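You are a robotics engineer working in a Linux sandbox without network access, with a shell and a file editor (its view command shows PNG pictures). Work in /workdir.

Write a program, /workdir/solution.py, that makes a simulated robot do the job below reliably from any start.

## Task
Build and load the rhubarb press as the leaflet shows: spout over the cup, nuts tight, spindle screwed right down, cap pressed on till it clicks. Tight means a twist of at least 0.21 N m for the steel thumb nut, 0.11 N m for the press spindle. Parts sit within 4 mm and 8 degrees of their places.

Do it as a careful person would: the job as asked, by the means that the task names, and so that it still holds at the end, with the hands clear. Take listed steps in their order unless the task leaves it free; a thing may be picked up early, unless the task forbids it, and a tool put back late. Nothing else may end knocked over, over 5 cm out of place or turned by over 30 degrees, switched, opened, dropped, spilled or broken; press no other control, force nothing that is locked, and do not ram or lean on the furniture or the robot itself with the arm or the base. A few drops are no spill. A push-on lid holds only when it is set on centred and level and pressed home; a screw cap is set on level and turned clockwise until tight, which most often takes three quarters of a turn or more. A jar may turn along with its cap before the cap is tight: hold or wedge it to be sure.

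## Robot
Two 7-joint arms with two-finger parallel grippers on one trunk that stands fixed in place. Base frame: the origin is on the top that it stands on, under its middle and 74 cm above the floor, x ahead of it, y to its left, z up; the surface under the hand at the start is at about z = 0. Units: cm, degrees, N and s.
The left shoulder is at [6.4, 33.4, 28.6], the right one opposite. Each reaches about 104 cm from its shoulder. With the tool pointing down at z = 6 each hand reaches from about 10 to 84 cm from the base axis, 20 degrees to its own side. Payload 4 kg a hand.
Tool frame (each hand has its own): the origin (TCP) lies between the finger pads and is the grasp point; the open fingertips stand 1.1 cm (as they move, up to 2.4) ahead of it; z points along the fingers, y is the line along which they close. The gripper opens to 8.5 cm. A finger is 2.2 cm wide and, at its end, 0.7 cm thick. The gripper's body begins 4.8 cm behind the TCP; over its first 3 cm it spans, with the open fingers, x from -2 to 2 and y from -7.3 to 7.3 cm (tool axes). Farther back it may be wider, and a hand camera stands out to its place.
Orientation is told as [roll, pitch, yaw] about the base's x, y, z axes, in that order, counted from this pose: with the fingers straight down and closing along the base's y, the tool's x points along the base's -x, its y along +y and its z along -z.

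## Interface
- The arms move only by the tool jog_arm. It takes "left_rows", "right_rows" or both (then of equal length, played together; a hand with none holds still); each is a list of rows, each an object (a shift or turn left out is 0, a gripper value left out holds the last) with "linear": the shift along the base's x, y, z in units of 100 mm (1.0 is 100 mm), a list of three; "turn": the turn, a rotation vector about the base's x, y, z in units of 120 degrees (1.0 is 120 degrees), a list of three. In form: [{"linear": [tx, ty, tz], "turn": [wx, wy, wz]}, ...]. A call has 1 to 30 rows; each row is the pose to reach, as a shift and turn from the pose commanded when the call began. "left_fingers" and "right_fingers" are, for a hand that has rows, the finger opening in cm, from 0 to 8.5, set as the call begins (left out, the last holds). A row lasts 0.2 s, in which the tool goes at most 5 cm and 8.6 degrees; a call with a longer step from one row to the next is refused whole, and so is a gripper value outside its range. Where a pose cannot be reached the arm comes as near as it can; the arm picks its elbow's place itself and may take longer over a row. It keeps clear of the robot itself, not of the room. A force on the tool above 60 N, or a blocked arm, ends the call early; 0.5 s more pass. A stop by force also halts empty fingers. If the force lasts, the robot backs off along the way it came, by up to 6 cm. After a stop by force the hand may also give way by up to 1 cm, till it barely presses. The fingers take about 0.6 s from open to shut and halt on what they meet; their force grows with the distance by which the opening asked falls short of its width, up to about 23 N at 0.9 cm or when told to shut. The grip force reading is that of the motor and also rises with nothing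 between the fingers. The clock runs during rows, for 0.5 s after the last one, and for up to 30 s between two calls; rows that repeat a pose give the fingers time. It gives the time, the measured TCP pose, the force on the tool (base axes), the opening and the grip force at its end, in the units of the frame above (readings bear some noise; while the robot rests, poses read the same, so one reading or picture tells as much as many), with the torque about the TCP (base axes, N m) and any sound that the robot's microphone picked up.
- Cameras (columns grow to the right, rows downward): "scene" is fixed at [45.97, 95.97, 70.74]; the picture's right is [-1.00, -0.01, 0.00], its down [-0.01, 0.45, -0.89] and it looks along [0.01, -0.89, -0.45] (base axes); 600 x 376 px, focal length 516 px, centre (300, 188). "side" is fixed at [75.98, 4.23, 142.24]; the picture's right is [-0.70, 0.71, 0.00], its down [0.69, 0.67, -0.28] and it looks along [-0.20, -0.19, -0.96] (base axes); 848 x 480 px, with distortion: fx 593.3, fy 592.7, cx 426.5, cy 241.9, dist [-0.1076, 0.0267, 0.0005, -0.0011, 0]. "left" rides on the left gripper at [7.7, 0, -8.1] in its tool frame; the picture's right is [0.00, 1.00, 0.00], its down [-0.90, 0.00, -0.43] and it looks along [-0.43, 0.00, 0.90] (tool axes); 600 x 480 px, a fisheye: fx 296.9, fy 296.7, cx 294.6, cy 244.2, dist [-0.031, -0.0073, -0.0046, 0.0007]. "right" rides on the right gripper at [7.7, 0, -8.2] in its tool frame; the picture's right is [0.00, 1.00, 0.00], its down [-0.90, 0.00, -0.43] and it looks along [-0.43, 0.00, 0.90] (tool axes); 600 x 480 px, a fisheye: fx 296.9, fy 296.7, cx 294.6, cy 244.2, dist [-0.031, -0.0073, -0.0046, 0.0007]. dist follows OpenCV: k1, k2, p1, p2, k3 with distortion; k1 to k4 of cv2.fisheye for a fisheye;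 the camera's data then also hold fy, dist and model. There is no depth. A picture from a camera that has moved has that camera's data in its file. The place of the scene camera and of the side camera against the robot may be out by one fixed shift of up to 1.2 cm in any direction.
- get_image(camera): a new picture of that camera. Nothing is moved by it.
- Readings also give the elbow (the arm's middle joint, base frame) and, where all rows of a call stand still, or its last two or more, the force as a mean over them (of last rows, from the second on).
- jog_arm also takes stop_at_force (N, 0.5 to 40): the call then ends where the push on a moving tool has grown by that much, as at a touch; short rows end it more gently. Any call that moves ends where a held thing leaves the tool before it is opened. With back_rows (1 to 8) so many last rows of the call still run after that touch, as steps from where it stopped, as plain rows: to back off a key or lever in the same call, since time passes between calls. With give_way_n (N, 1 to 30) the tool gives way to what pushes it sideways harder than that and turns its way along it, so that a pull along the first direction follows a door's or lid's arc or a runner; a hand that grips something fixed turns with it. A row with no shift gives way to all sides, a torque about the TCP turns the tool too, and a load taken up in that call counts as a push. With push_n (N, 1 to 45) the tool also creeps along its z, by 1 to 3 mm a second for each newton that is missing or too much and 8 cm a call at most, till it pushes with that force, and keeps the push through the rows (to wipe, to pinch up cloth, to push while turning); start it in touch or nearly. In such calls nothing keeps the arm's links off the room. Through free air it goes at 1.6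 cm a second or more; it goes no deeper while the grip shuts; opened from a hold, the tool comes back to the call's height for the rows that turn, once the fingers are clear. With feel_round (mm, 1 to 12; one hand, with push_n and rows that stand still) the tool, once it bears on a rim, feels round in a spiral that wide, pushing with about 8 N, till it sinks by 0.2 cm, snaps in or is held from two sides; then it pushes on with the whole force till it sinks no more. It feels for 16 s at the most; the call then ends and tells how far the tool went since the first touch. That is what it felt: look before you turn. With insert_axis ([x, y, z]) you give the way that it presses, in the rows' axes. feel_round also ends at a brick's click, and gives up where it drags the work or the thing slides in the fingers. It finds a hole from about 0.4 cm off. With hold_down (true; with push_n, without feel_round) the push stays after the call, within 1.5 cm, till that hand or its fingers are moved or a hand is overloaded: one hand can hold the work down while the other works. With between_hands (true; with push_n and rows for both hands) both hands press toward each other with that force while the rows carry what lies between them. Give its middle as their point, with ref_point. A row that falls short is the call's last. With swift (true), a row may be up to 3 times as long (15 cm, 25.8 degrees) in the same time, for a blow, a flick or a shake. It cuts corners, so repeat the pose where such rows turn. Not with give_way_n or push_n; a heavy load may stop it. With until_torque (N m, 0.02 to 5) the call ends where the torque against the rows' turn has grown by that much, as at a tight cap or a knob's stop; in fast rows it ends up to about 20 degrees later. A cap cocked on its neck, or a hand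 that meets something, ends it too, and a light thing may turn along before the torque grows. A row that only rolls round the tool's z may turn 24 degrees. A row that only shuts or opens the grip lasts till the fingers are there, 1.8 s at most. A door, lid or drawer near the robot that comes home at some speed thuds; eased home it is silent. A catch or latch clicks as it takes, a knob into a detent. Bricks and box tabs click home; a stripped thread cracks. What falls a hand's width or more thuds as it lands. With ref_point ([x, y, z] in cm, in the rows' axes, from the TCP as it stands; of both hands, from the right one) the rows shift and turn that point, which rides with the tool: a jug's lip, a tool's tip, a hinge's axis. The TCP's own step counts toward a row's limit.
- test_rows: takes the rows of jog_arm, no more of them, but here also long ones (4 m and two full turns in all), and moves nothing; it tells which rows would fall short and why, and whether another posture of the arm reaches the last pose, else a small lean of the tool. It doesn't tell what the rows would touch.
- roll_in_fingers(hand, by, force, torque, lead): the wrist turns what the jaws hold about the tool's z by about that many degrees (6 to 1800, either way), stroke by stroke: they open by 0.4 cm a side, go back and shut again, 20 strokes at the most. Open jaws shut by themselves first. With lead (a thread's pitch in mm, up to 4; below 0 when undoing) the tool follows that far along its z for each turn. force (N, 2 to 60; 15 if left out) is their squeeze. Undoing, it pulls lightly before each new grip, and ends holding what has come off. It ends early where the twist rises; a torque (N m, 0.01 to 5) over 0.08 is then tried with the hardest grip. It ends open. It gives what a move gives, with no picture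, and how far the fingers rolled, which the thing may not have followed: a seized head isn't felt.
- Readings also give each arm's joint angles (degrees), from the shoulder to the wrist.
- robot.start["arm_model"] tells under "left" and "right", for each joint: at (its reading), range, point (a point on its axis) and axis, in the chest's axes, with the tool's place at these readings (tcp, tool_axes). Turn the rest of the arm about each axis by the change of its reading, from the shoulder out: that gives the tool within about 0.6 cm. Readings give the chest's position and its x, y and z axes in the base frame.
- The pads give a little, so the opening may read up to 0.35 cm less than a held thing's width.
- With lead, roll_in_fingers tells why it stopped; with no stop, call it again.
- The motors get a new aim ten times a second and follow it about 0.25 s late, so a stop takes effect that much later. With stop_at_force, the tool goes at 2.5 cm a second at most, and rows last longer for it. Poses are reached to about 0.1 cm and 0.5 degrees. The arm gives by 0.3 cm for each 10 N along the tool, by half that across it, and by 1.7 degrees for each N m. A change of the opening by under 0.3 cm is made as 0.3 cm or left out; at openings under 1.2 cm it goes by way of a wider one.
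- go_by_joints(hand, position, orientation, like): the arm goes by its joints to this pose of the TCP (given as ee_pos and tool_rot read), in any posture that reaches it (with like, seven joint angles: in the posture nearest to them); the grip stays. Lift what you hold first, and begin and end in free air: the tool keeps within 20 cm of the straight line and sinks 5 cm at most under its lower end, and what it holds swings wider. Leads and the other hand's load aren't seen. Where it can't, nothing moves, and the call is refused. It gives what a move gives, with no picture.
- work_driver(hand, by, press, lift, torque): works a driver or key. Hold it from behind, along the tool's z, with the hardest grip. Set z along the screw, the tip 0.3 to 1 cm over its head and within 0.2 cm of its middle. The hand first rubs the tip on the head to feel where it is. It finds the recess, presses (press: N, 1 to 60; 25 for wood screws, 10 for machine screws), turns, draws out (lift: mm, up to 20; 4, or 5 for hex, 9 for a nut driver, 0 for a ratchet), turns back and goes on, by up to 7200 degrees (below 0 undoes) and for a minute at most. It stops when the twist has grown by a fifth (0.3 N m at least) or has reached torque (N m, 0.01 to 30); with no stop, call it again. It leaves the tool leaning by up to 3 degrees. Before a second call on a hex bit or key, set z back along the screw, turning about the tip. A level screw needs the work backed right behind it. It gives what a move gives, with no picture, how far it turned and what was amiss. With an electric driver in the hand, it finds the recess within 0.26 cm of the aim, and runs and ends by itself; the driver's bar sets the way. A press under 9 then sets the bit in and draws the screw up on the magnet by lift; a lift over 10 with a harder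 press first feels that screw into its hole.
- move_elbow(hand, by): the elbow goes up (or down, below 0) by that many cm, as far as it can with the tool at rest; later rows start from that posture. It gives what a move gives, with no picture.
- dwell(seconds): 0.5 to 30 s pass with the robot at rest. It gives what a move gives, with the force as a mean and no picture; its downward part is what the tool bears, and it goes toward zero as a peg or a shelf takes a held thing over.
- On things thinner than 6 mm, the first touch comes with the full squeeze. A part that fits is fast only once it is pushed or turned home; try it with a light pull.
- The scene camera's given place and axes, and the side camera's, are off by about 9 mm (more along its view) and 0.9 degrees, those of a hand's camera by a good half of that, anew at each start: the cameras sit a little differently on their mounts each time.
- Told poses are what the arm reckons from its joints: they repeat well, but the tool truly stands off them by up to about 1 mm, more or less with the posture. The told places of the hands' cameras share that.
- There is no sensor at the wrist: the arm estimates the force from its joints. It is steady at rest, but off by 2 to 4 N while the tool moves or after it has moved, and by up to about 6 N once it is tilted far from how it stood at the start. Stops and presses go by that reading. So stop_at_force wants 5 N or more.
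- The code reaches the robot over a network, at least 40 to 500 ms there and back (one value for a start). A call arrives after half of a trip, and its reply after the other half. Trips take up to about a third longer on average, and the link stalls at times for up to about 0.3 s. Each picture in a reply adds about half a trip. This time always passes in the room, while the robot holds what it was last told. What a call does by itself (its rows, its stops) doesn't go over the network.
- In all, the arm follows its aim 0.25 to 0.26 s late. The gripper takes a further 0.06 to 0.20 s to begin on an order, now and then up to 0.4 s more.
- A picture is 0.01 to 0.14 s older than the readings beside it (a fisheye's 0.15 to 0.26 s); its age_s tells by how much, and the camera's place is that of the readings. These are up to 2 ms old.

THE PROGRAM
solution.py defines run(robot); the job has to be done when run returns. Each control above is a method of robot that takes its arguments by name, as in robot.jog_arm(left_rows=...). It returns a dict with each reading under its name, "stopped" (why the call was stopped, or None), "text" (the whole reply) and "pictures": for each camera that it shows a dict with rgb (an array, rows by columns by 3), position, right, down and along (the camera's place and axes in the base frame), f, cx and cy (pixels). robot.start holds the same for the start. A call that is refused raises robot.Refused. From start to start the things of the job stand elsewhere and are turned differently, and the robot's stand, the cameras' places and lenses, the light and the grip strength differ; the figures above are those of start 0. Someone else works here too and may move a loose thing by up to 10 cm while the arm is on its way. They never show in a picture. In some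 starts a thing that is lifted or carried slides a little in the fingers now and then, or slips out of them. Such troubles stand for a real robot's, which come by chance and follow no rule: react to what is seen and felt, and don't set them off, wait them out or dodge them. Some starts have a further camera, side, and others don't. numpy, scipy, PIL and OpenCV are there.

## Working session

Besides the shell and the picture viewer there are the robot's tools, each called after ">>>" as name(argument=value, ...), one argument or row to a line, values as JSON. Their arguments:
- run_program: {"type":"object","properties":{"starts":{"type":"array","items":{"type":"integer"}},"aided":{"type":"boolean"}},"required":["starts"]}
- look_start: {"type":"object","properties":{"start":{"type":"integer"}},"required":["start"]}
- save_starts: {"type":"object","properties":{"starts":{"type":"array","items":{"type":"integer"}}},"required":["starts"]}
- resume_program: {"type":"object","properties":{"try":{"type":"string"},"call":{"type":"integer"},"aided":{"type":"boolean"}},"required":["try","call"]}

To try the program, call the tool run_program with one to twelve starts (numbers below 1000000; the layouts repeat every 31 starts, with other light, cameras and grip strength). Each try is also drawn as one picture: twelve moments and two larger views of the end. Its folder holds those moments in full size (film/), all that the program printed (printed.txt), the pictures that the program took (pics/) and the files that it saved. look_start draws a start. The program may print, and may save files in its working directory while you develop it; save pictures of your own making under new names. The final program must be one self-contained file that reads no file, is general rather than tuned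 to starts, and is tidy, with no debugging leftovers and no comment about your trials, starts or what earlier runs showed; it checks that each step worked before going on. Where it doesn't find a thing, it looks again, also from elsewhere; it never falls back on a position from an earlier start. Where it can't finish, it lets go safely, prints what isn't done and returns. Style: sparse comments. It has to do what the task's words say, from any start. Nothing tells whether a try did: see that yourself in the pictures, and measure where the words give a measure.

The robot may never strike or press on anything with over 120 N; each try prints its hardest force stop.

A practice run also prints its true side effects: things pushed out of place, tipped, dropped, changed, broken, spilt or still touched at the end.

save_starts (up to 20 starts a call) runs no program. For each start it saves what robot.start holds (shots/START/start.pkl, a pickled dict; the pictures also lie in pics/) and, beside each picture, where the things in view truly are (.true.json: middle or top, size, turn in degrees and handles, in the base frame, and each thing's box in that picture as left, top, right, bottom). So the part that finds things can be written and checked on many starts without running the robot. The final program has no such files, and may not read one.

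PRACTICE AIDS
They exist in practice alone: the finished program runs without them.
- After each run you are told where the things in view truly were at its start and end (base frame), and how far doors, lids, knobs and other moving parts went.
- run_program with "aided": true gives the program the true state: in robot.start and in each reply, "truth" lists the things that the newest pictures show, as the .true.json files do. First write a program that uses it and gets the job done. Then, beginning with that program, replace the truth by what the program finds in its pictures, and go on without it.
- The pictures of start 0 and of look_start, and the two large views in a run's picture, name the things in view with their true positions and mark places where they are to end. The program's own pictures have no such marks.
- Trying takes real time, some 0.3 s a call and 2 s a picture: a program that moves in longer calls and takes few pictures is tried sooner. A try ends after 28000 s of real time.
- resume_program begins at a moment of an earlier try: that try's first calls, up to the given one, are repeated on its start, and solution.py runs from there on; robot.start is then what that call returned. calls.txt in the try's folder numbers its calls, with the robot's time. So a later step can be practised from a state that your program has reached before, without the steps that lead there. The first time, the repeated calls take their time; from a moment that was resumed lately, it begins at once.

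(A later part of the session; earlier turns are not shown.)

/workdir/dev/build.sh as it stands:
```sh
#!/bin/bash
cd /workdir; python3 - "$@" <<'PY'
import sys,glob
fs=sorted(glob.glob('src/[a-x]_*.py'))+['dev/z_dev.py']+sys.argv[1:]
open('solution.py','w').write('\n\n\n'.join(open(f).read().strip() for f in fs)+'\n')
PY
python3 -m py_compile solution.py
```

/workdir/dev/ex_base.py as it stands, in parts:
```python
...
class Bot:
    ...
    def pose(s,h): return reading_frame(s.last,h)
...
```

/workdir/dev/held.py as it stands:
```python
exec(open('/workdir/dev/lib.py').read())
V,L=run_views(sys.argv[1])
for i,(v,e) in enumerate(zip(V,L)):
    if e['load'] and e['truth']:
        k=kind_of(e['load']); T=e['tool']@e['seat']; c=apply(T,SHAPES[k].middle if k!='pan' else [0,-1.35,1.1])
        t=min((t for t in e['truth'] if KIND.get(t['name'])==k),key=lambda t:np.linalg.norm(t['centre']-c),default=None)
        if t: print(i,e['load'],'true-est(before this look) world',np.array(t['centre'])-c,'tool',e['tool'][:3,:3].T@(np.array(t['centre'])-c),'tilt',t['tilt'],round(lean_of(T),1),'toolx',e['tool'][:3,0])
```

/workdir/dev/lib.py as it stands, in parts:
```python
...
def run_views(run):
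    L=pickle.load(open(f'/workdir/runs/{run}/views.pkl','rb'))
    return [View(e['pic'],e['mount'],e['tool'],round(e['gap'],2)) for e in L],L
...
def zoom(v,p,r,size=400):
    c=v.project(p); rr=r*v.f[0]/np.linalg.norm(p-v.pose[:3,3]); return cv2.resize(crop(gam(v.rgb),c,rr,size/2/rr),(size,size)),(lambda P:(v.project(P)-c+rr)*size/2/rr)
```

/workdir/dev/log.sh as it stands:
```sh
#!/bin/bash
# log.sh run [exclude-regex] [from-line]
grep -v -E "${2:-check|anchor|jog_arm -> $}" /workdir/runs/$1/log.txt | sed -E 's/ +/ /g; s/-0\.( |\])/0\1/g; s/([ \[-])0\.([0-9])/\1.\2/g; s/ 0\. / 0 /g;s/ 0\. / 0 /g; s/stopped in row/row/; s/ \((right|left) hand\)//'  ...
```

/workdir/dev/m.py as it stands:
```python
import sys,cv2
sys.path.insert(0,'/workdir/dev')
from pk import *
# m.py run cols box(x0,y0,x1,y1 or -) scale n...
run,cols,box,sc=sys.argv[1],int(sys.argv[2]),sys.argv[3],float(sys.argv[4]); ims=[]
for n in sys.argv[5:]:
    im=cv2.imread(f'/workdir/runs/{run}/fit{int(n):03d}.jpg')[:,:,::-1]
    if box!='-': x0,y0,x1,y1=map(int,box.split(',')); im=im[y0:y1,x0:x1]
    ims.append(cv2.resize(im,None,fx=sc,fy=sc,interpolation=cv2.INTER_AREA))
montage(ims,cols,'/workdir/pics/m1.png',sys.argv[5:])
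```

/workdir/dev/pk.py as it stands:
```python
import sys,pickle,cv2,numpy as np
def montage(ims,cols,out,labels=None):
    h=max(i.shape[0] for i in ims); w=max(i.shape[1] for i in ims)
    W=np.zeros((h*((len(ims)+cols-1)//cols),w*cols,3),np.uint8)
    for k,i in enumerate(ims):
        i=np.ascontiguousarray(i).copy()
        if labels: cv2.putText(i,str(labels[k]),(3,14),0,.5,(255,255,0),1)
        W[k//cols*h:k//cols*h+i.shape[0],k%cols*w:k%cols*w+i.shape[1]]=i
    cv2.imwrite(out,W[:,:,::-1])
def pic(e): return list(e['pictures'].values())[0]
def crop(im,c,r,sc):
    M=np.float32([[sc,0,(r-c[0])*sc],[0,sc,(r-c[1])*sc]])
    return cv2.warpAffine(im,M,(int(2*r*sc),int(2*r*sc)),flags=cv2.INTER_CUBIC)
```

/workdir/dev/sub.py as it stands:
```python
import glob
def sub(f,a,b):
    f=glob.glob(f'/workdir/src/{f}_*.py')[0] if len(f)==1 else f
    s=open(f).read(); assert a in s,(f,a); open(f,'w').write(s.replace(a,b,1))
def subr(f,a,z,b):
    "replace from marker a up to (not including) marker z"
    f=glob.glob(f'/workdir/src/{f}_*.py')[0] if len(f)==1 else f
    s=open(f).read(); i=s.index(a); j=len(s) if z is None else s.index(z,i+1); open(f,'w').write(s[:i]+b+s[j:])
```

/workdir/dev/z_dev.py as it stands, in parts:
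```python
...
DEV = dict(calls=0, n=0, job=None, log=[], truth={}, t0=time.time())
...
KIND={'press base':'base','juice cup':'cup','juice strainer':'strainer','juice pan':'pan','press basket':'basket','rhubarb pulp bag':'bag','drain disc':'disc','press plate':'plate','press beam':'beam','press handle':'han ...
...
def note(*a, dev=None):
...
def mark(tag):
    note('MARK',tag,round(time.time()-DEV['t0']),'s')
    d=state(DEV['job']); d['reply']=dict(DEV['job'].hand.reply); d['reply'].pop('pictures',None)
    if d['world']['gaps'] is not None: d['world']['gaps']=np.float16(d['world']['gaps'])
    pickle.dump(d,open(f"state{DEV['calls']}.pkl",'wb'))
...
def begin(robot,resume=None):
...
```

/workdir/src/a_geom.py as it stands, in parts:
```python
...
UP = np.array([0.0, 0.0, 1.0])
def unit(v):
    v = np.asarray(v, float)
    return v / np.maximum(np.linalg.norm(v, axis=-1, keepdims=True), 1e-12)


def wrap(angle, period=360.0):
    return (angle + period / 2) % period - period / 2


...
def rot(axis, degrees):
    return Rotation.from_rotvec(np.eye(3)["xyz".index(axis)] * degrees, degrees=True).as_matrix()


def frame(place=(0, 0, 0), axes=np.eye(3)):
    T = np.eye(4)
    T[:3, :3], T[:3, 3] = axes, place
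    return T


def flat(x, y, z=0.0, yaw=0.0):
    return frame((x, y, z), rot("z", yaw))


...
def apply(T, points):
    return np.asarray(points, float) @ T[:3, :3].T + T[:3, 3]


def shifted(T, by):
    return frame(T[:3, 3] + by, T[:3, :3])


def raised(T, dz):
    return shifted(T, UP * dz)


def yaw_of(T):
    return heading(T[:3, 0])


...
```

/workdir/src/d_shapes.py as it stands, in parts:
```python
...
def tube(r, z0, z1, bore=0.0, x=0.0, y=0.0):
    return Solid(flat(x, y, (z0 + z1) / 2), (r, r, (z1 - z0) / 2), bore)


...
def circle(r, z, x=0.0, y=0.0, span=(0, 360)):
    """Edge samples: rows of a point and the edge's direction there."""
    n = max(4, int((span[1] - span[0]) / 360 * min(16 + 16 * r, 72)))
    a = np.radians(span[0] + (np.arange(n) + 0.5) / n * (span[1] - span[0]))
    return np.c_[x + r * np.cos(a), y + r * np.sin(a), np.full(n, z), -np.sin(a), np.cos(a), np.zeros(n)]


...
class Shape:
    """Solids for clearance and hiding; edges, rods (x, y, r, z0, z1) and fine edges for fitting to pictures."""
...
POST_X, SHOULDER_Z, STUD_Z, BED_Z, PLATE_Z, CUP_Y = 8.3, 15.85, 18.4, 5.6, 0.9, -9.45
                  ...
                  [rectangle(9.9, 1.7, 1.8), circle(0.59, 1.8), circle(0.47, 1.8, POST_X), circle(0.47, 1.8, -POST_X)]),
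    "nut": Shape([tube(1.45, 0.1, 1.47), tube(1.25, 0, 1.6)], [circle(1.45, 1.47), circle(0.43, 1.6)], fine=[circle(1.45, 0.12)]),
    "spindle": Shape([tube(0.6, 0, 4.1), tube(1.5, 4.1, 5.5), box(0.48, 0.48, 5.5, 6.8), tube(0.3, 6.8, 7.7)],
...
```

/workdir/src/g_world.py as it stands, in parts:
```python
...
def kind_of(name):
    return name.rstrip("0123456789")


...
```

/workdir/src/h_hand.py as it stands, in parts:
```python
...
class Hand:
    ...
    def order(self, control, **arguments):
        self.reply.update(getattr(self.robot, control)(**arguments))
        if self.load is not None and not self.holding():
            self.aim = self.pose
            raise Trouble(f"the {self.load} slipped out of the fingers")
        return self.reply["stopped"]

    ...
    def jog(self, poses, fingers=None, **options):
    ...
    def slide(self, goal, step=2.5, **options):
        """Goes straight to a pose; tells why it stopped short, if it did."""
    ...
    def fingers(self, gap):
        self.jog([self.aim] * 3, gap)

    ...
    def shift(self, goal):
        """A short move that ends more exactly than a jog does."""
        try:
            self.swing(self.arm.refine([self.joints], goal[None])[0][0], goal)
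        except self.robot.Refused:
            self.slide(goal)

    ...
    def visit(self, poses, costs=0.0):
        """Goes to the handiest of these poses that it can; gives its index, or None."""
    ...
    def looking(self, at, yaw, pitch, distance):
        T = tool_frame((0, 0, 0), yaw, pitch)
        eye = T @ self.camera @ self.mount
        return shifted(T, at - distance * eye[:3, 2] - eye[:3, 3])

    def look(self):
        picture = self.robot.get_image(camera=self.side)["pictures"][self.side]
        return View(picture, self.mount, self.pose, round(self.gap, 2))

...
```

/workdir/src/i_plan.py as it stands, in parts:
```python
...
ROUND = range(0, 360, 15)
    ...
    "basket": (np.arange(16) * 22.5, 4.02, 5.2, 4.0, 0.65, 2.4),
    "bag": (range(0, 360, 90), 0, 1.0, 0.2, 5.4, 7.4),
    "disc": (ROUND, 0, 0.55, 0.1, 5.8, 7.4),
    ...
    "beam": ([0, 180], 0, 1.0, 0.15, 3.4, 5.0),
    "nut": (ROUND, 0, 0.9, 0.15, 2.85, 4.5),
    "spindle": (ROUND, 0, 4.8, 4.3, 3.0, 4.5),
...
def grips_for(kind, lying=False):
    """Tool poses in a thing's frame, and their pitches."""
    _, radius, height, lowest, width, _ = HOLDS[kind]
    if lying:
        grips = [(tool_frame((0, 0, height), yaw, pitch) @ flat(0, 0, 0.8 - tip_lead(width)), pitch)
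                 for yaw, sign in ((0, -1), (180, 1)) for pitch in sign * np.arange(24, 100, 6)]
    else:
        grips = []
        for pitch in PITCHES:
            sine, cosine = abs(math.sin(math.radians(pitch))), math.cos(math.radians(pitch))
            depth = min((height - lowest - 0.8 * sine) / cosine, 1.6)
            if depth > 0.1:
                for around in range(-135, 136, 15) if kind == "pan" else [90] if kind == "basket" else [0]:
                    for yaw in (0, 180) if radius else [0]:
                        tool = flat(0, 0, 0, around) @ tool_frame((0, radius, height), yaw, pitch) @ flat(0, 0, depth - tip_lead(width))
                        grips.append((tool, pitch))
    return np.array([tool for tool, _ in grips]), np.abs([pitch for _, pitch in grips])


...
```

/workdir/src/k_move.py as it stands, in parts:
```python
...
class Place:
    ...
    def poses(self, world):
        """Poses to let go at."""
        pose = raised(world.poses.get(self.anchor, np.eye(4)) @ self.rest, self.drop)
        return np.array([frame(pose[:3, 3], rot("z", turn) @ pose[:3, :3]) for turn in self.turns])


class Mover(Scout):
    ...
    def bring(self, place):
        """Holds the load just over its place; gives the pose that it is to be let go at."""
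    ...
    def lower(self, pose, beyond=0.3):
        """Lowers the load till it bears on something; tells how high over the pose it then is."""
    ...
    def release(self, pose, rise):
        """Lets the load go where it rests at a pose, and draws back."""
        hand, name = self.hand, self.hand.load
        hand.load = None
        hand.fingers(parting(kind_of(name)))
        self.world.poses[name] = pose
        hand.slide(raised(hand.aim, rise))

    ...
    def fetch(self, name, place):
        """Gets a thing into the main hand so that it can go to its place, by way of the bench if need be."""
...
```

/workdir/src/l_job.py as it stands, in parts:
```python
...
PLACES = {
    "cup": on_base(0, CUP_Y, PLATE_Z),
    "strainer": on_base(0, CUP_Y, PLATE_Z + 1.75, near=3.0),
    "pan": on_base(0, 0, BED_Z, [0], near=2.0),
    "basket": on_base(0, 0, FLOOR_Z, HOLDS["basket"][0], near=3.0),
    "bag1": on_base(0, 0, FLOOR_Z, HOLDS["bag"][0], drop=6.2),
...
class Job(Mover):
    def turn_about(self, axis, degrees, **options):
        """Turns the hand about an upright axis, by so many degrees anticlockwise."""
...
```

```bash
cd /workdir && python3 - <<'E'
import sys; sys.path.insert(0,'dev')
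from sub import *
sub('i','''"bag": (range(0, 360, 90), 0, 1.0, 0.2, 5.4, 7.4),''','''"bag": (range(0, 360, 90), 0, 0.95, 0.15, 5.4, 7.4),''')
sub('i','''/ cosine, 1.6)''','''/ cosine, 0.42 if kind == "bag" else 1.6)  # a bag let go from a deep grip tumbles''')
E
cat > dev/ex1.py <<'E'
def tr(job,kind,near):
    job.hand.look()
    return min((t for t in DEV['truth'] if KIND.get(t['name'])==kind),key=lambda t:np.linalg.norm(np.array(t['centre'])-near))
def trial(job,name,pose,half,d,degs):
    h=job.hand; kind=kind_of(name)
    z=lambda:(h.pose@h.seat)[2,3]-pose[2,3]
    t=tr(job,kind,pose[:3,3]); c=np.array(t['centre'])
    b=tr(job,'base',pose[:3,3]); B=frame(np.array(b['centre'])+rot('z',b['yaw'])@[0,3.5,-9.2],rot('z',yaw_of(job.world.poses['base']))); goal=apply(B,PLACES[name].rest[:3,3])
    e=np.r_[(goal-c)[:2],0]; note('err',e,'tilt',t['tilt'])
    start=shifted(h.aim,e+d*h.aim[:3,0]); h.shift(start); axis=shifted(h.pose@h.seat,0*e)
    job.lower(pose); t=tr(job,kind,pose[:3,3]); note('touch',d,np.array(t['centre'])-goal-[0,0,half],t['tilt'])
    tot=0
    for deg in degs:
        h.jog([h.aim]*3,push_n=4,insert_axis=[0,0,-1])
        if deg: job.turn_about(axis,-deg,push_n=4,insert_axis=[0,0,-1])
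        tot+=deg; z0=z(); a=h.aim
        h.slide(raised(h.aim,0.4),0.1); h.order('dwell',seconds=.5); t=tr(job,kind,pose[:3,3])
        note('turned',tot,z0,'pulled',z(),h.force,np.array(t['centre'])-goal-[0,0,half],t['tilt'])
        caught=h.force[2]<-4
        h.slide(raised(a,.1),0.1)
        if caught: break
    return caught,tot,axis,start
@guarded
def run(robot):
    job=begin(robot,('019_start14',224)); h=job.hand; W=job.world
    for name,half in (('nut1',.8),('spindle',3.85)):
        place=PLACES[name]; job.fetch(name,place); pose=job.bring(place); mark('over')
        for d in (0.3,0.2,0.1,0):
            caught,tot,axis,start=trial(job,name,pose,half,d,(0,20,20,40,40))
            if caught: break
            h.slide(raised(h.aim,1.0)); h.shift(start)
        if not caught: return
        job.release(raised(pose,-.1),5); W.built.append(name); mark(name)
        for k in range(2):
            h.fingers(8.5); i=h.visit([h.looking(pose[:3,3]+UP*half,yaw,-55+20*k,17) for yaw in ROUND]); note('side',i); h.look(); note('pic',len(DEV['log'])-1)
E
dev/build.sh dev/ex1.py
```

```text
(no output)
```

>>> resume_program(
  try="019_start14",
  call=224,
  aided=true,
)

```text
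start 14: the program ran to its end; ended at 457 s after 7 calls; force stops 0; side effects: pr basket is still touched; picture: runs/022_start14/film.png
truly, at the start (base frame, cm): press base middle [41.0, 46.3, 9.2], turned -48.0 degrees; juice cup middle [16.4, 40.0, 1.8], turned 34.0 degrees; juice strainer middle [25.7, 54.6, 1.3], turned -90.0 degrees; juice pan middle [49.0, 65.4, 1.1], turned -143.0 degrees; press basket middle [55.7, 79.2, 2.9], turned -94.0 degrees; rhubarb pulp bag middle [81.1, 58.8, 0.9], turned 171.0 degrees; drain disc middle [66.6, 73.4, 0.5], turned 156.0 degrees; rhubarb pulp bag middle [58.0, 52.1, 0.9], turned 111.0 degrees; press plate middle [69.9, 49.7, 1.4], turned -48.0 degrees; press beam middle [24.8, 8.8, 0.9], turned -60.0 degrees; press handle middle [23.0, 22.6, 0.7], turned -42.0 degrees; steel thumb nut middle [31.5, 26.6, 0.8], turned 85.0 degrees; steel thumb nut middle [47.3, 28.6, 0.8], turned -33.0 degrees; press spindle middle [25.8, 38.6, 4.2], turned -136.0 degrees; spindle cap middle [22.5, 34.1, 0.9], turned -80.0 degrees; rhubarb press leaflet middle [62.7, 16.0, 13.3], turned -148.0 degrees
truly, at the end (base frame, cm): press base middle [41.0, 46.3, 9.2], turned -48.0 degrees; juice cup middle [36.5, 42.5, 2.8], turned -75.0 degrees; juice strainer middle [36.5, 42.5, 4.1], turned 174.0 degrees; juice pan middle [42.7, 47.7, 6.7], turned -49.0 degrees; press basket middle [43.1, 23.8, 2.9], turned 114.0 degrees; rhubarb pulp bag middle [43.8, 48.8, 6.9], turned 132.0 degrees; drain disc middle [44.2, 49.2, 8.2], turned -159.0 degrees; rhubarb pulp bag middle [43.1, 48.2, 9.6], turned 127.0 degrees; press plate middle [43.7, 48.7, 11.9], turned -6.0 degrees; press beam middle [43.7, 48.6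, 16.7], turned -48.0 degrees; press handle middle [23.0, 22.6, 0.7], turned -42.0 degrees; steel thumb nut middle [31.5, 26.6, 0.8], turned 85.0 degrees; steel thumb nut middle [47.3, 28.6, 0.8], turned -33.0 degrees; press spindle middle [25.8, 38.6, 4.2], turned -136.0 degrees; spindle cap middle [22.5, 34.1, 0.9], turned -80.0 degrees; rhubarb press leaflet middle [62.7, 16.0, 13.3], turned -148.0 degrees
EXC Trouble('the fingers met something on the way down to the nut1') take:1339 < fetch:1494 < run:1679 < run:1642
```

```bash
cd /workdir && dev/log.sh 022_start14 'check|jog_arm -> ' 1 140
```

```text
[224|p0] ways nut1 [(3, 0), (3, 0), (3, 0)]
[231|p1] EXC Trouble('the fingers met something on the way down to the nut1') take:1339 < fetch:1494 < run:1679 < run:1642
```

```bash
cd /workdir && sed -i "s/    for name,half in (('nut1',.8),('spindle',3.85)):/    W.poses['basket']=flat(43.1,23.8); W.built.remove('basket')\n    for name,half in (('nut2',.8),('spindle',3.85)):/" dev/ex1.py && dev/build.sh dev/ex1.py
```

```text
(no output)
```

>>> resume_program(
  try="019_start14",
  call=224,
  aided=true,
)

```text
start 14: the program ran to its end; ended at 715 s after 176 calls; force stops 0; side effects: pr spindle is still touched; picture: runs/023_start14/film.png
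truly, at the start (base frame, cm): press base middle [41.0, 46.3, 9.2], turned -48.0 degrees; juice cup middle [16.4, 40.0, 1.8], turned 34.0 degrees; juice strainer middle [25.7, 54.6, 1.3], turned -90.0 degrees; juice pan middle [49.0, 65.4, 1.1], turned -143.0 degrees; press basket middle [55.7, 79.2, 2.9], turned -94.0 degrees; rhubarb pulp bag middle [81.1, 58.8, 0.9], turned 171.0 degrees; drain disc middle [66.6, 73.4, 0.5], turned 156.0 degrees; rhubarb pulp bag middle [58.0, 52.1, 0.9], turned 111.0 degrees; press plate middle [69.9, 49.7, 1.4], turned -48.0 degrees; press beam middle [24.8, 8.8, 0.9], turned -60.0 degrees; press handle middle [23.0, 22.6, 0.7], turned -42.0 degrees; steel thumb nut middle [31.5, 26.6, 0.8], turned 85.0 degrees; steel thumb nut middle [47.3, 28.6, 0.8], turned -33.0 degrees; press spindle middle [25.8, 38.6, 4.2], turned -136.0 degrees; spindle cap middle [22.5, 34.1, 0.9], turned -80.0 degrees; rhubarb press leaflet middle [62.7, 16.0, 13.3], turned -148.0 degrees
truly, at the end (base frame, cm): press base middle [41.0, 46.3, 9.2], turned -48.0 degrees; juice cup middle [36.5, 42.5, 2.8], turned -75.0 degrees; juice strainer middle [36.5, 42.5, 4.1], turned 174.0 degrees; juice pan middle [42.7, 47.7, 6.7], turned -49.0 degrees; press basket middle [43.1, 23.8, 2.9], turned 114.0 degrees; rhubarb pulp bag middle [43.8, 48.8, 6.9], turned 132.0 degrees; drain disc middle [44.2, 49.2, 8.2], turned -159.0 degrees; rhubarb pulp bag middle [43.1, 48.2, 9.6], turned 127.0 degrees; press plate middle [43.7, 48.7, 11.9], turned -6.0 degrees; press beam middle [43.8, 48.6, 16.7], turned -48.0 degrees; press handle middle [23.0, 22.6, 0.7], turned -42.0 degrees; steel thumb nut middle [38.1, 54.8, 19.1], turned 113.0 degrees; steel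 thumb nut middle [47.3, 28.6, 0.8], turned -33.0 degrees; press spindle middle [42.0, 49.8, 19.0], turned -170.0 degrees; spindle cap middle [22.5, 34.1, 0.9], turned -80.0 degrees; spindle holder middle [25.7, 38.6, 2.3], turned -136.0 degrees
EXC Trouble('the spindle slipped out of the fingers') order:953 < swing:996 < shift:1025 < run:1684 < run:1642
```

```bash
cd /workdir && dev/log.sh 023_start14 'check|jog_arm -> ' 1 140
```

```text
[224|p0] ways nut2 [(4, 0), (4, 0), (4, 0)]
[231|p1] gripped nut2 2.76 [ .6 -1. 2.4]
[232|p2]#1 seat nut2 .45 [-.15 .05 0 0 0 0 ]
[237|p3]#2 load nut2 .27 .39 .08 .63 [ .25 -.06 -.02 .08 -3.63 .02]
[237|p3]#3 anchor base .78 102 [ 0 -.02 0 0 0 .13]
[240|p4]#4 load nut2 .51 .56 -.00 .65 [0 -.03 .03 .03 -.99 -.01]
[240|p4]#5 anchor base .87 77 [-.01 .01 0 0 0 -.05]
[241|p4] MARK over 10 s
[243|p6] err [-.07 .08 0 ] tilt 3
[246|p6] lowered .04 [ 2.8 -1.4 1.3]
[247|p7] touch .30 [ .27 -.18 0 ] 3
[251|p8] turned 0 .04 pulled .33 [ 2.3 -.6 -.6] [ .17 -.18 .3 ] 3
[257|p9] turned 20 .02 pulled .34 [ .9 -1.3 -1.1] [ .17 -.28 .3 ] 4
[263|p10] turned 40 -.06 pulled -.06 [-.3 2.1 -7.3] [-.03 -.08 -.1 ] 0
[266|p10] MARK nut2 28 s
[269|p10] side 8
[270|p11] pic 10
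[272|p11] side 9
[273|p12] pic 11
[273|p12] ways spindle [(47, 10), (47, 10), (47, 10)]
[280|p13] gripped spindle 2.93 [0. .6 2.7]
[281|p14]#6 seat spindle .45 [-.2 -.07 0 0 0 .06]
[285|p15]#7 load spindle .41 .45 -.04 .59 [-.21 -.02 .16 .28 .95 .02]
[285|p15]#8 anchor base .79 128 [ .02 .04 0 0 0 .07]
[288|p16]#9 load spindle .57 .59 .02 .60 [-.04 -.01 .04 .05 .18 .02]
[288|p16]#10 anchor base .74 116 [-.02 .05 0 0 0 .12]
[289|p16] MARK over 41 s
[291|p18] err [-.3 .14 0 ] tilt 1
[294|p18] lowered -.29 [-1.7 -.1 0 ]
[295|p19] touch .30 [ .3 -.14 -.1 ] 1
[299|p20] turned 0 -.49 pulled -.16 [-.9 -.5 0 ] [ .3 -.14 0 ] 1
[305|p21] turned 20 -.65 pulled -.35 [-.4 1. -1.3] [ .1 -.14 -.2 ] 1
[311|p22] turned 40 -1.29 pulled -.85 [-2. 0 -.6] [ .1 -.14 -.7 ] 1
[317|p23] turned 80 -1.63 pulled -1.22 [ .1 .5 -.5] [-.1 -.14 -1.1 ] 1
[323|p24] turned 120 -2.05 pulled -1.67 [ 1.2 -1. -2.3] [-.1 .06 -1.5 ] 1
[328|p26] err [-.4 .14 0 ] tilt 14
[331|p26] lowered -.20 [.2 .8 3.2]
[332|p27] touch .20 [ .2 -.24 -.1 ] 14
[336|p28] turned 0 -.20 pulled .06 [ .8 .9 -1.1] [ .2 -.24 .2 ] 14
[342|p29] turned 20 -.18 pulled .09 [0. .4 .4] [ .1 -.34 .2 ] 14
[348|p30] turned 40 -.18 pulled .15 [ 0 -.7 -1.2] [0 -.34 .3 ] 14
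[354|p31] turned 80 -.16 pulled .14 [ 1. .1 -.6] [-.5 -.34 .3 ] 14
[360|p32] turned 120 -.18 pulled .17 [ .9 .7 -.4] [-.7 -.04 .3 ] 14
[365|p34] err [-.6 .44 0 ] tilt 49
[368|p34] lowered -.29 [ .9 -.6 -.4]
[369|p35] touch .10 [ .1 -.04 0 ] 49
[373|p36] turned 0 -.72 pulled -.24 [ 1.4 -.7 -1.4] [ .1 -.04 0 ] 49
[379|p37] turned 20 -1.09 pulled -.71 [ .2 .1 -1.7] [-.2 -.34 -.4 ] 49
[385|p38] turned 40 -1.50 pulled -1.13 [-.1 -1.5 -2.3] [-.5 -.44 -.8 ] 51
[391|p39] turned 80 -2.33 pulled -1.98 [ 1.2 .8 -2.1] [-1.2 -.44 -1.7 ] 54
[397|p40] turned 120 -3.13 pulled -2.90 [ .5 -.1 -1.8] [-1.7 .06 -2.5 ] 62
[400|p40] go_by_joints -> stopped: the held thing left the tool; the commanded pose is now the measured one
[400|p40] EXC Trouble('the spindle slipped out of the fingers') order:953 < swing:996 < shift:1025 < run:1684 < run:1642
```

```bash
cd /workdir && python3 - <<'E'
exec(open('dev/lib.py').read())
V,L=run_views('023_start14')
ims=[]
for i in (10,11):
    v=V[i]; e=L[i]; t=[t for t in e['truth'] if 'steel' in t['name'] and t['centre'][2]>5][0]; print(t)
    B=e['poses']['base']; T=B@flat(-POST_X,0,t['centre'][2]-.8)
    im,pr=zoom(v,apply(T,[0,0,.8]),2.6,750)
    side=unit(np.cross(UP,v.pose[:3,3]-T[:3,3]))
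    for z in np.arange(0,1.7,.4):
        for r in (-1.45,-1,-.4,.4,1,1.45): cv2.circle(im,tuple(np.int32(np.round(pr(T[:3,3]+side*r+UP*z)))),2,(0,255,255),-1)
    ims.append(im)
montage(ims,2,'pics/m1.png')
E
```

```text
{'name': 'steel thumb nut', 'centre': [38.1, 54.8, 19.1], 'size': [3.0, 3.0, 1.6], 'yaw': 113.0, 'tilt': 0, 'foot_top_z': [18.3, 19.9]}
{'name': 'steel thumb nut', 'centre': [38.1, 54.8, 19.1], 'size': [3.0, 3.0, 1.6], 'yaw': 113.0, 'tilt': 0, 'foot_top_z': [18.3, 19.9]}
```

View /workdir/pics/m1.png

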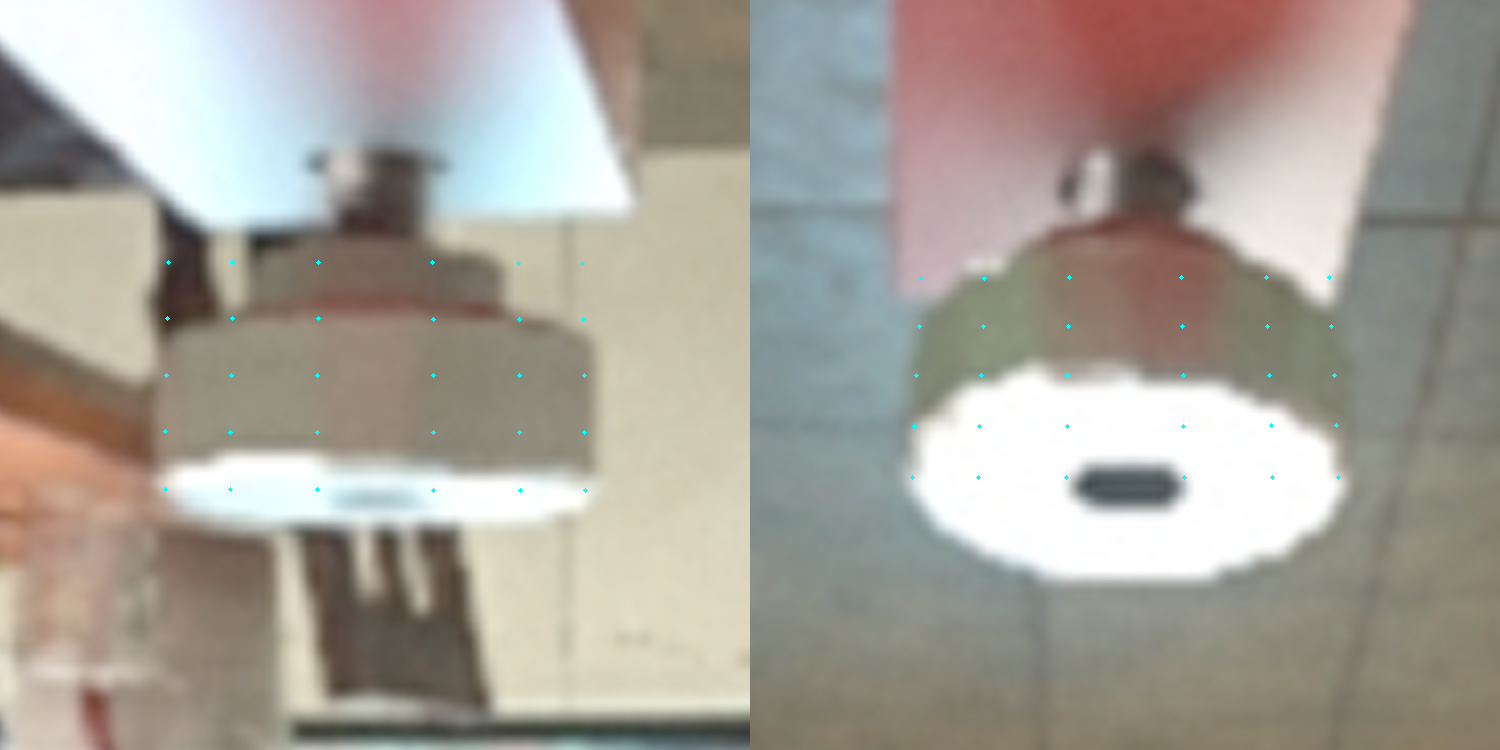

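```bash
cd /workdir && python3 - <<'E'
import sys; sys.path.insert(0,'dev')
from sub import *
sub('d','''Shape([tube(1.45, 0.1, 1.47), tube(1.25, 0, 1.6)], [circle(1.45, 1.47), circle(0.43, 1.6)], fine=[circle(1.45, 0.12)]),''','''Shape([tube(1.45, 0.5, 1.55), tube(0.87, 0, 1.6)], [circle(1.47, 1.54), circle(0.42, 1.6)], fine=[circle(1.47, 0.54)]),''')
sub('i','''"nut": (ROUND, 0, 0.9, 0.15, 2.85, 4.5)''','''"nut": (ROUND, 0, 1.05, 0.25, 2.85, 4.5)''')
E
cat > dev/ex1.py <<'E'
def tr(job,kind,near):
    job.hand.look()
    return min((t for t in DEV['truth'] if KIND.get(t['name'])==kind),key=lambda t:np.linalg.norm(np.array(t['centre'])-near))
@guarded
def run(robot):
    job=begin(robot,('023_start14',289)); h=job.hand; W=job.world
    name=kind='spindle'; half=3.85; pose=PLACES[name].poses(W)[0]; goal=pose[:3,3]
    z=lambda:(h.pose@h.seat)[2,3]-pose[2,3]
    t=tr(job,kind,goal); e=np.r_[(goal-t['centre'])[:2],0]; note('err',e,z(),t['centre'][2]-half-goal[2]); h.shift(shifted(h.aim,e)); axis=pose
    for k in range(5):
        s=h.slide(raised(h.aim,-1),.1,stop_at_force=5); t=tr(job,kind,goal); note('down',z(),h.force,np.array(t['centre'])-goal-[0,0,half],t['tilt'])
        if s: break
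    tot=0
    for deg in (0,20,20,40,40):
        h.jog([h.aim]*3,push_n=4,insert_axis=[0,0,-1])
        if deg: job.turn_about(axis,-deg,push_n=4,insert_axis=[0,0,-1])
        tot+=deg; z0=z(); a=h.aim
        h.slide(raised(h.aim,0.4),0.1); h.order('dwell',seconds=.5); t=tr(job,kind,pose[:3,3])
        note('turned',tot,z0,'pulled',z(),h.force,np.array(t['centre'])-goal-[0,0,half],t['tilt'])
        caught=h.force[2]<-4
        h.slide(raised(a,.1),0.1)
        if caught: break
    job.release(raised(pose,z()),5); W.built.append(name); mark(name)
    for k in range(3):
        h.fingers(8.5); i=h.visit([h.looking(pose[:3,3]+UP*1,yaw,-62+20*k,17) for yaw in ROUND if abs(wrap(yaw-yaw_of(pose)-90,180))<40]); note('side',i); t=tr(job,kind,goal); note('pic',len(DEV['log'])-1,t)
E
dev/build.sh dev/ex1.py; ls runs/023_start14/*.pkl
```

```text
runs/023_start14/start.pkl
runs/023_start14/state241.pkl
runs/023_start14/state266.pkl
runs/023_start14/state289.pkl
runs/023_start14/views.pkl
```

>>> resume_program(
  try="023_start14",
  call=289,
  aided=true,
)

```text
start 14: the program ran to its end; ended at 605 s after 36 calls; force stops 0; side effects: none; picture: runs/024_start14/film.png
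truly, at the start (base frame, cm): press base middle [41.0, 46.3, 9.2], turned -48.0 degrees; juice cup middle [16.4, 40.0, 1.8], turned 34.0 degrees; juice strainer middle [25.7, 54.6, 1.3], turned -90.0 degrees; juice pan middle [49.0, 65.4, 1.1], turned -143.0 degrees; press basket middle [55.7, 79.2, 2.9], turned -94.0 degrees; rhubarb pulp bag middle [81.1, 58.8, 0.9], turned 171.0 degrees; drain disc middle [66.6, 73.4, 0.5], turned 156.0 degrees; rhubarb pulp bag middle [58.0, 52.1, 0.9], turned 111.0 degrees; press plate middle [69.9, 49.7, 1.4], turned -48.0 degrees; press beam middle [24.8, 8.8, 0.9], turned -60.0 degrees; press handle middle [23.0, 22.6, 0.7], turned -42.0 degrees; steel thumb nut middle [31.5, 26.6, 0.8], turned 85.0 degrees; steel thumb nut middle [47.3, 28.6, 0.8], turned -33.0 degrees; press spindle middle [25.8, 38.6, 4.2], turned -136.0 degrees; spindle cap middle [22.5, 34.1, 0.9], turned -80.0 degrees; rhubarb press leaflet middle [62.7, 16.0, 13.3], turned -148.0 degrees
truly, at the end (base frame, cm): press base middle [41.0, 46.3, 9.2], turned -48.0 degrees; juice cup middle [36.5, 42.5, 2.8], turned -75.0 degrees; juice strainer middle [36.5, 42.5, 4.1], turned 174.0 degrees; juice pan middle [42.7, 47.7, 6.7], turned -49.0 degrees; press basket middle [43.1, 23.8, 2.9], turned 114.0 degrees; rhubarb pulp bag middle [43.8, 48.8, 6.9], turned 132.0 degrees; drain disc middle [44.2, 49.2, 8.2], turned -159.0 degrees; rhubarb pulp bag middle [43.1, 48.2, 9.6], turned 127.0 degrees; press plate middle [43.8, 48.7, 11.9], turned -6.0 degrees; press beam middle [43.7, 48.7, 16.7], turned -48.0 degrees; press handle middle [23.0, 22.6, 0.7], turned -42.0 degrees; steel thumb nut middle [38.1, 54.8, 19.1], turned 113.0 degrees; steel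 thumb nut middle [47.3, 28.6, 0.8], turned -33.0 degrees; press spindle middle [43.7, 48.7, 18.4], turned 156.0 degrees; spindle cap middle [22.5, 34.1, 0.9], turned -80.0 degrees; spindle holder middle [25.7, 38.6, 2.3], turned -136.0 degrees
```

```bash
cd /workdir && dev/log.sh 024_start14 'check|jog_arm -> ' 1 180
```

```text
[290|p1] err [-.2 .14 0 ] 1.03 1.20
[293|p2] down -.00 [ .7 .3 -1.8] [0 .06 .2 ] 1
[295|p3] down -.98 [-1.1 -1.5 -1.2] [ .1 .06 -.9 ] 1
[297|p4] down -2.05 [-1.1 -1.1 -.3] [0 .06 -1.9 ] 1
[299|p5] down -3.02 [-.7 -.7 1.2] [0 .06 -2.9 ] 1
[301|p6] down -3.30 [-1.2 -.1 1.9] [0 .06 -3.1 ] 0
[305|p7] turned 0 -3.30 pulled -3.02 [-1. -.3 -.1] [0 .06 -2.9 ] 0
[311|p8] turned 20 -3.29 pulled -3.14 [ 1.3 2.1 -4.2] [0 .06 -3. ] 0
[314|p8] MARK spindle 21 s
[318|p8] side 4
[319|p9] pic 8 {'name': 'press spindle', 'centre': [43.7, 48.7, 18.4], 'size': [3.0, 3.0, 7.7], 'yaw': 156.0, 'tilt': 0, 'foot_top_z': [14.5, 22.2]}
[321|p9] side 4
[322|p10] pic 9 {'name': 'press spindle', 'centre': [43.7, 48.7, 18.4], 'size': [3.0, 3.0, 7.7], 'yaw': 156.0, 'tilt': 0, 'foot_top_z': [14.5, 22.2]}
[324|p10] side 4
[325|p11] pic 10 {'name': 'press spindle', 'centre': [43.7, 48.7, 18.4], 'size': [3.0, 3.0, 7.7], 'yaw': 156.0, 'tilt': 0, 'foot_top_z': [14.5, 22.2]}
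```

```bash
cd /workdir && python3 - <<'E'
exec(open('dev/lib.py').read())
V,L=run_views('024_start14')
ims=[]
for i in (8,9):
    v=V[i]; e=L[i]
    B=e['poses']['base']; T=B@flat(0,0,14.55)
    im,pr=zoom(v,apply(T,[0,0,3.85]),4.8,750)
    side=unit(np.cross(UP,v.pose[:3,3]-T[:3,3]))
    for z in list(np.arange(0,7.6,.5))+[7.7]:
        for r in (-1.5,-.6,0,.6,1.5): cv2.circle(im,tuple(np.int32(np.round(pr(T[:3,3]+side*r+UP*z)))),2,(0,255,255) if z%1 else (255,0,255),-1)
    ims.append(im[::-1,::-1])
montage(ims,2,'pics/m1.png')
E
```

```text
(no output)
```

View /workdir/pics/m1.png

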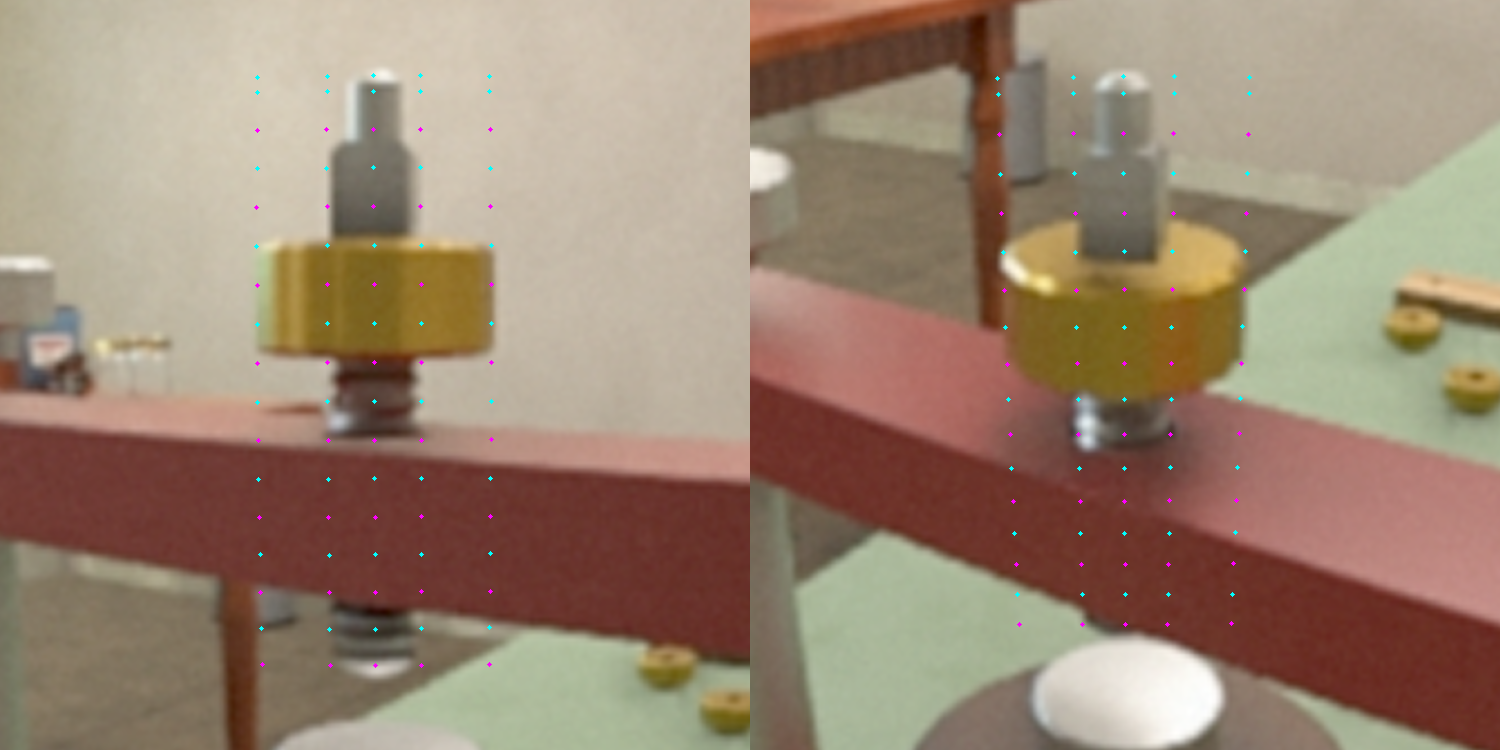

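```bash
cd /workdir && python3 dev/m.py 023_start14 3 400,380,800,800 1.25 6 7 9 && python3 dev/held.py 023_start14 | sed 's/true-est(before this look)//' | sed -n '1,4p;10,14p' | cut -c1-140; grep calibrated runs/019_start14/log.txt
```

```text
1 nut2  world [-0.1  -0.02  0.  ] tool [0.07 0.08 0.  ] tilt 0 0.0 toolx [-0.5  -0.87  0.  ]
2 nut2  world [ 0.17 -0.12 -0.  ] tool [ 0.2  -0.04  0.  ] tilt 0 0.2 toolx [ 0.66 -0.75  0.  ]
3 nut2  world [ 0.04 -0.09  0.02] tool [ 0.09  0.03 -0.02] tilt 3 0.1 toolx [ 0.65 -0.75  0.07]
4 nut2  world [ 0.03 -0.1   0.  ] tool [0.09 0.04 0.  ] tilt 3 0.1 toolx [ 0.65 -0.75  0.07]
13 spindle  world [-0.13  0.08 -0.05] tool [-0.09 -0.12  0.07] tilt 0 0.0 toolx [ 0.95  0.26 -0.18]
14 spindle  world [ 0.08 -0.05  0.05] tool [ 0.08 -0.   -0.07] tilt 0 0.2 toolx [ 0.82 -0.55 -0.17]
15 spindle  world [ 0.2  -0.17  0.2 ] tool [ 0.22  0.03 -0.25] tilt 1 0.0 toolx [ 0.82 -0.54 -0.19]
16 spindle  world [ 0.2  -0.17  0.17] tool [ 0.22  0.03 -0.22] tilt 1 0.1 toolx [ 0.82 -0.54 -0.19]
17 spindle  world [ 0.2  -0.17  0.17] tool [ 0.22  0.03 -0.22] tilt 1 0.1 toolx [ 0.82 -0.54 -0.19]
[9|p3] calibrated 3 [-0.1   0.25  1.46  0.07  0.   -0.25] [43.63 48.48  0.  ]
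[29|p11] calibrated 6 [ 0.    0.19  1.42  0.12  0.04 -0.02] [43.68 48.66  0.  ]
```

View /workdir/pics/m1.png

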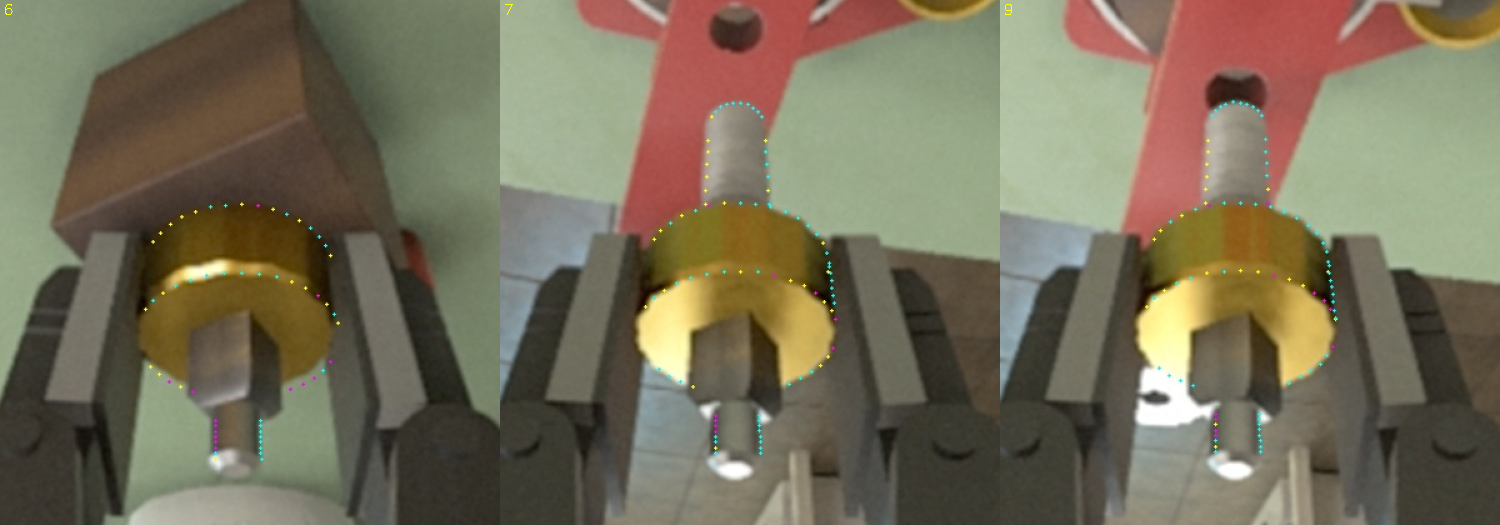

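```bash
cd /workdir && python3 dev/held.py 019_start14 | sed 's/true-est(before this look)//' | grep beam | cut -c1-140;  grep -E "#4[1-5]" runs/019_start14/log.txt; python3 dev/m.py 019_start14 2 200,0,1000,900 0.9 41 44
```

```text
53 beam  world [ 0.11 -0.07  0.  ] tool [ 0.12 -0.06 -0.  ] tilt 0 0.0 toolx [ 0.49 -0.87 -0.  ]
54 beam  world [ 0.21 -0.16  0.06] tool [ 0.25 -0.05 -0.06] tilt 0 0.3 toolx [ 0.67 -0.75 -0.01]
55 beam  world [ 0.14 -0.17 -0.  ] tool [0.22 0.01 0.  ] tilt 0 0.2 toolx [ 0.67 -0.75 -0.01]
56 beam  world [ 0.15 -0.23  0.09] tool [ 0.27  0.04 -0.09] tilt 0 0.1 toolx [ 0.67 -0.75  0.  ]
57 beam  world [ 0.12 -0.27  0.04] tool [ 0.28  0.09 -0.04] tilt 0 0.2 toolx [ 0.67 -0.75  0.  ]
[202|p54]#41 seat beam 0.65 [-0.17 -0.05  0.    0.    0.    0.39]
[207|p55]#42 load beam 0.30 0.54 -0.04 0.64 [ 0.29 -0.05 -0.1   0.07 -0.32  0.15]
[207|p55]#43 anchor base 0.81 37 [-0.06 -0.04 -0.   -0.   -0.   -0.  ]
[210|p56]#44 load beam 0.53 0.59 0.05 0.65 [ 0.27 -0.   -0.   -0.   -0.5   0.16]
[210|p56]#45 anchor base 0.84 39 [-0.02  0.03 -0.   -0.   -0.    0.21]
```

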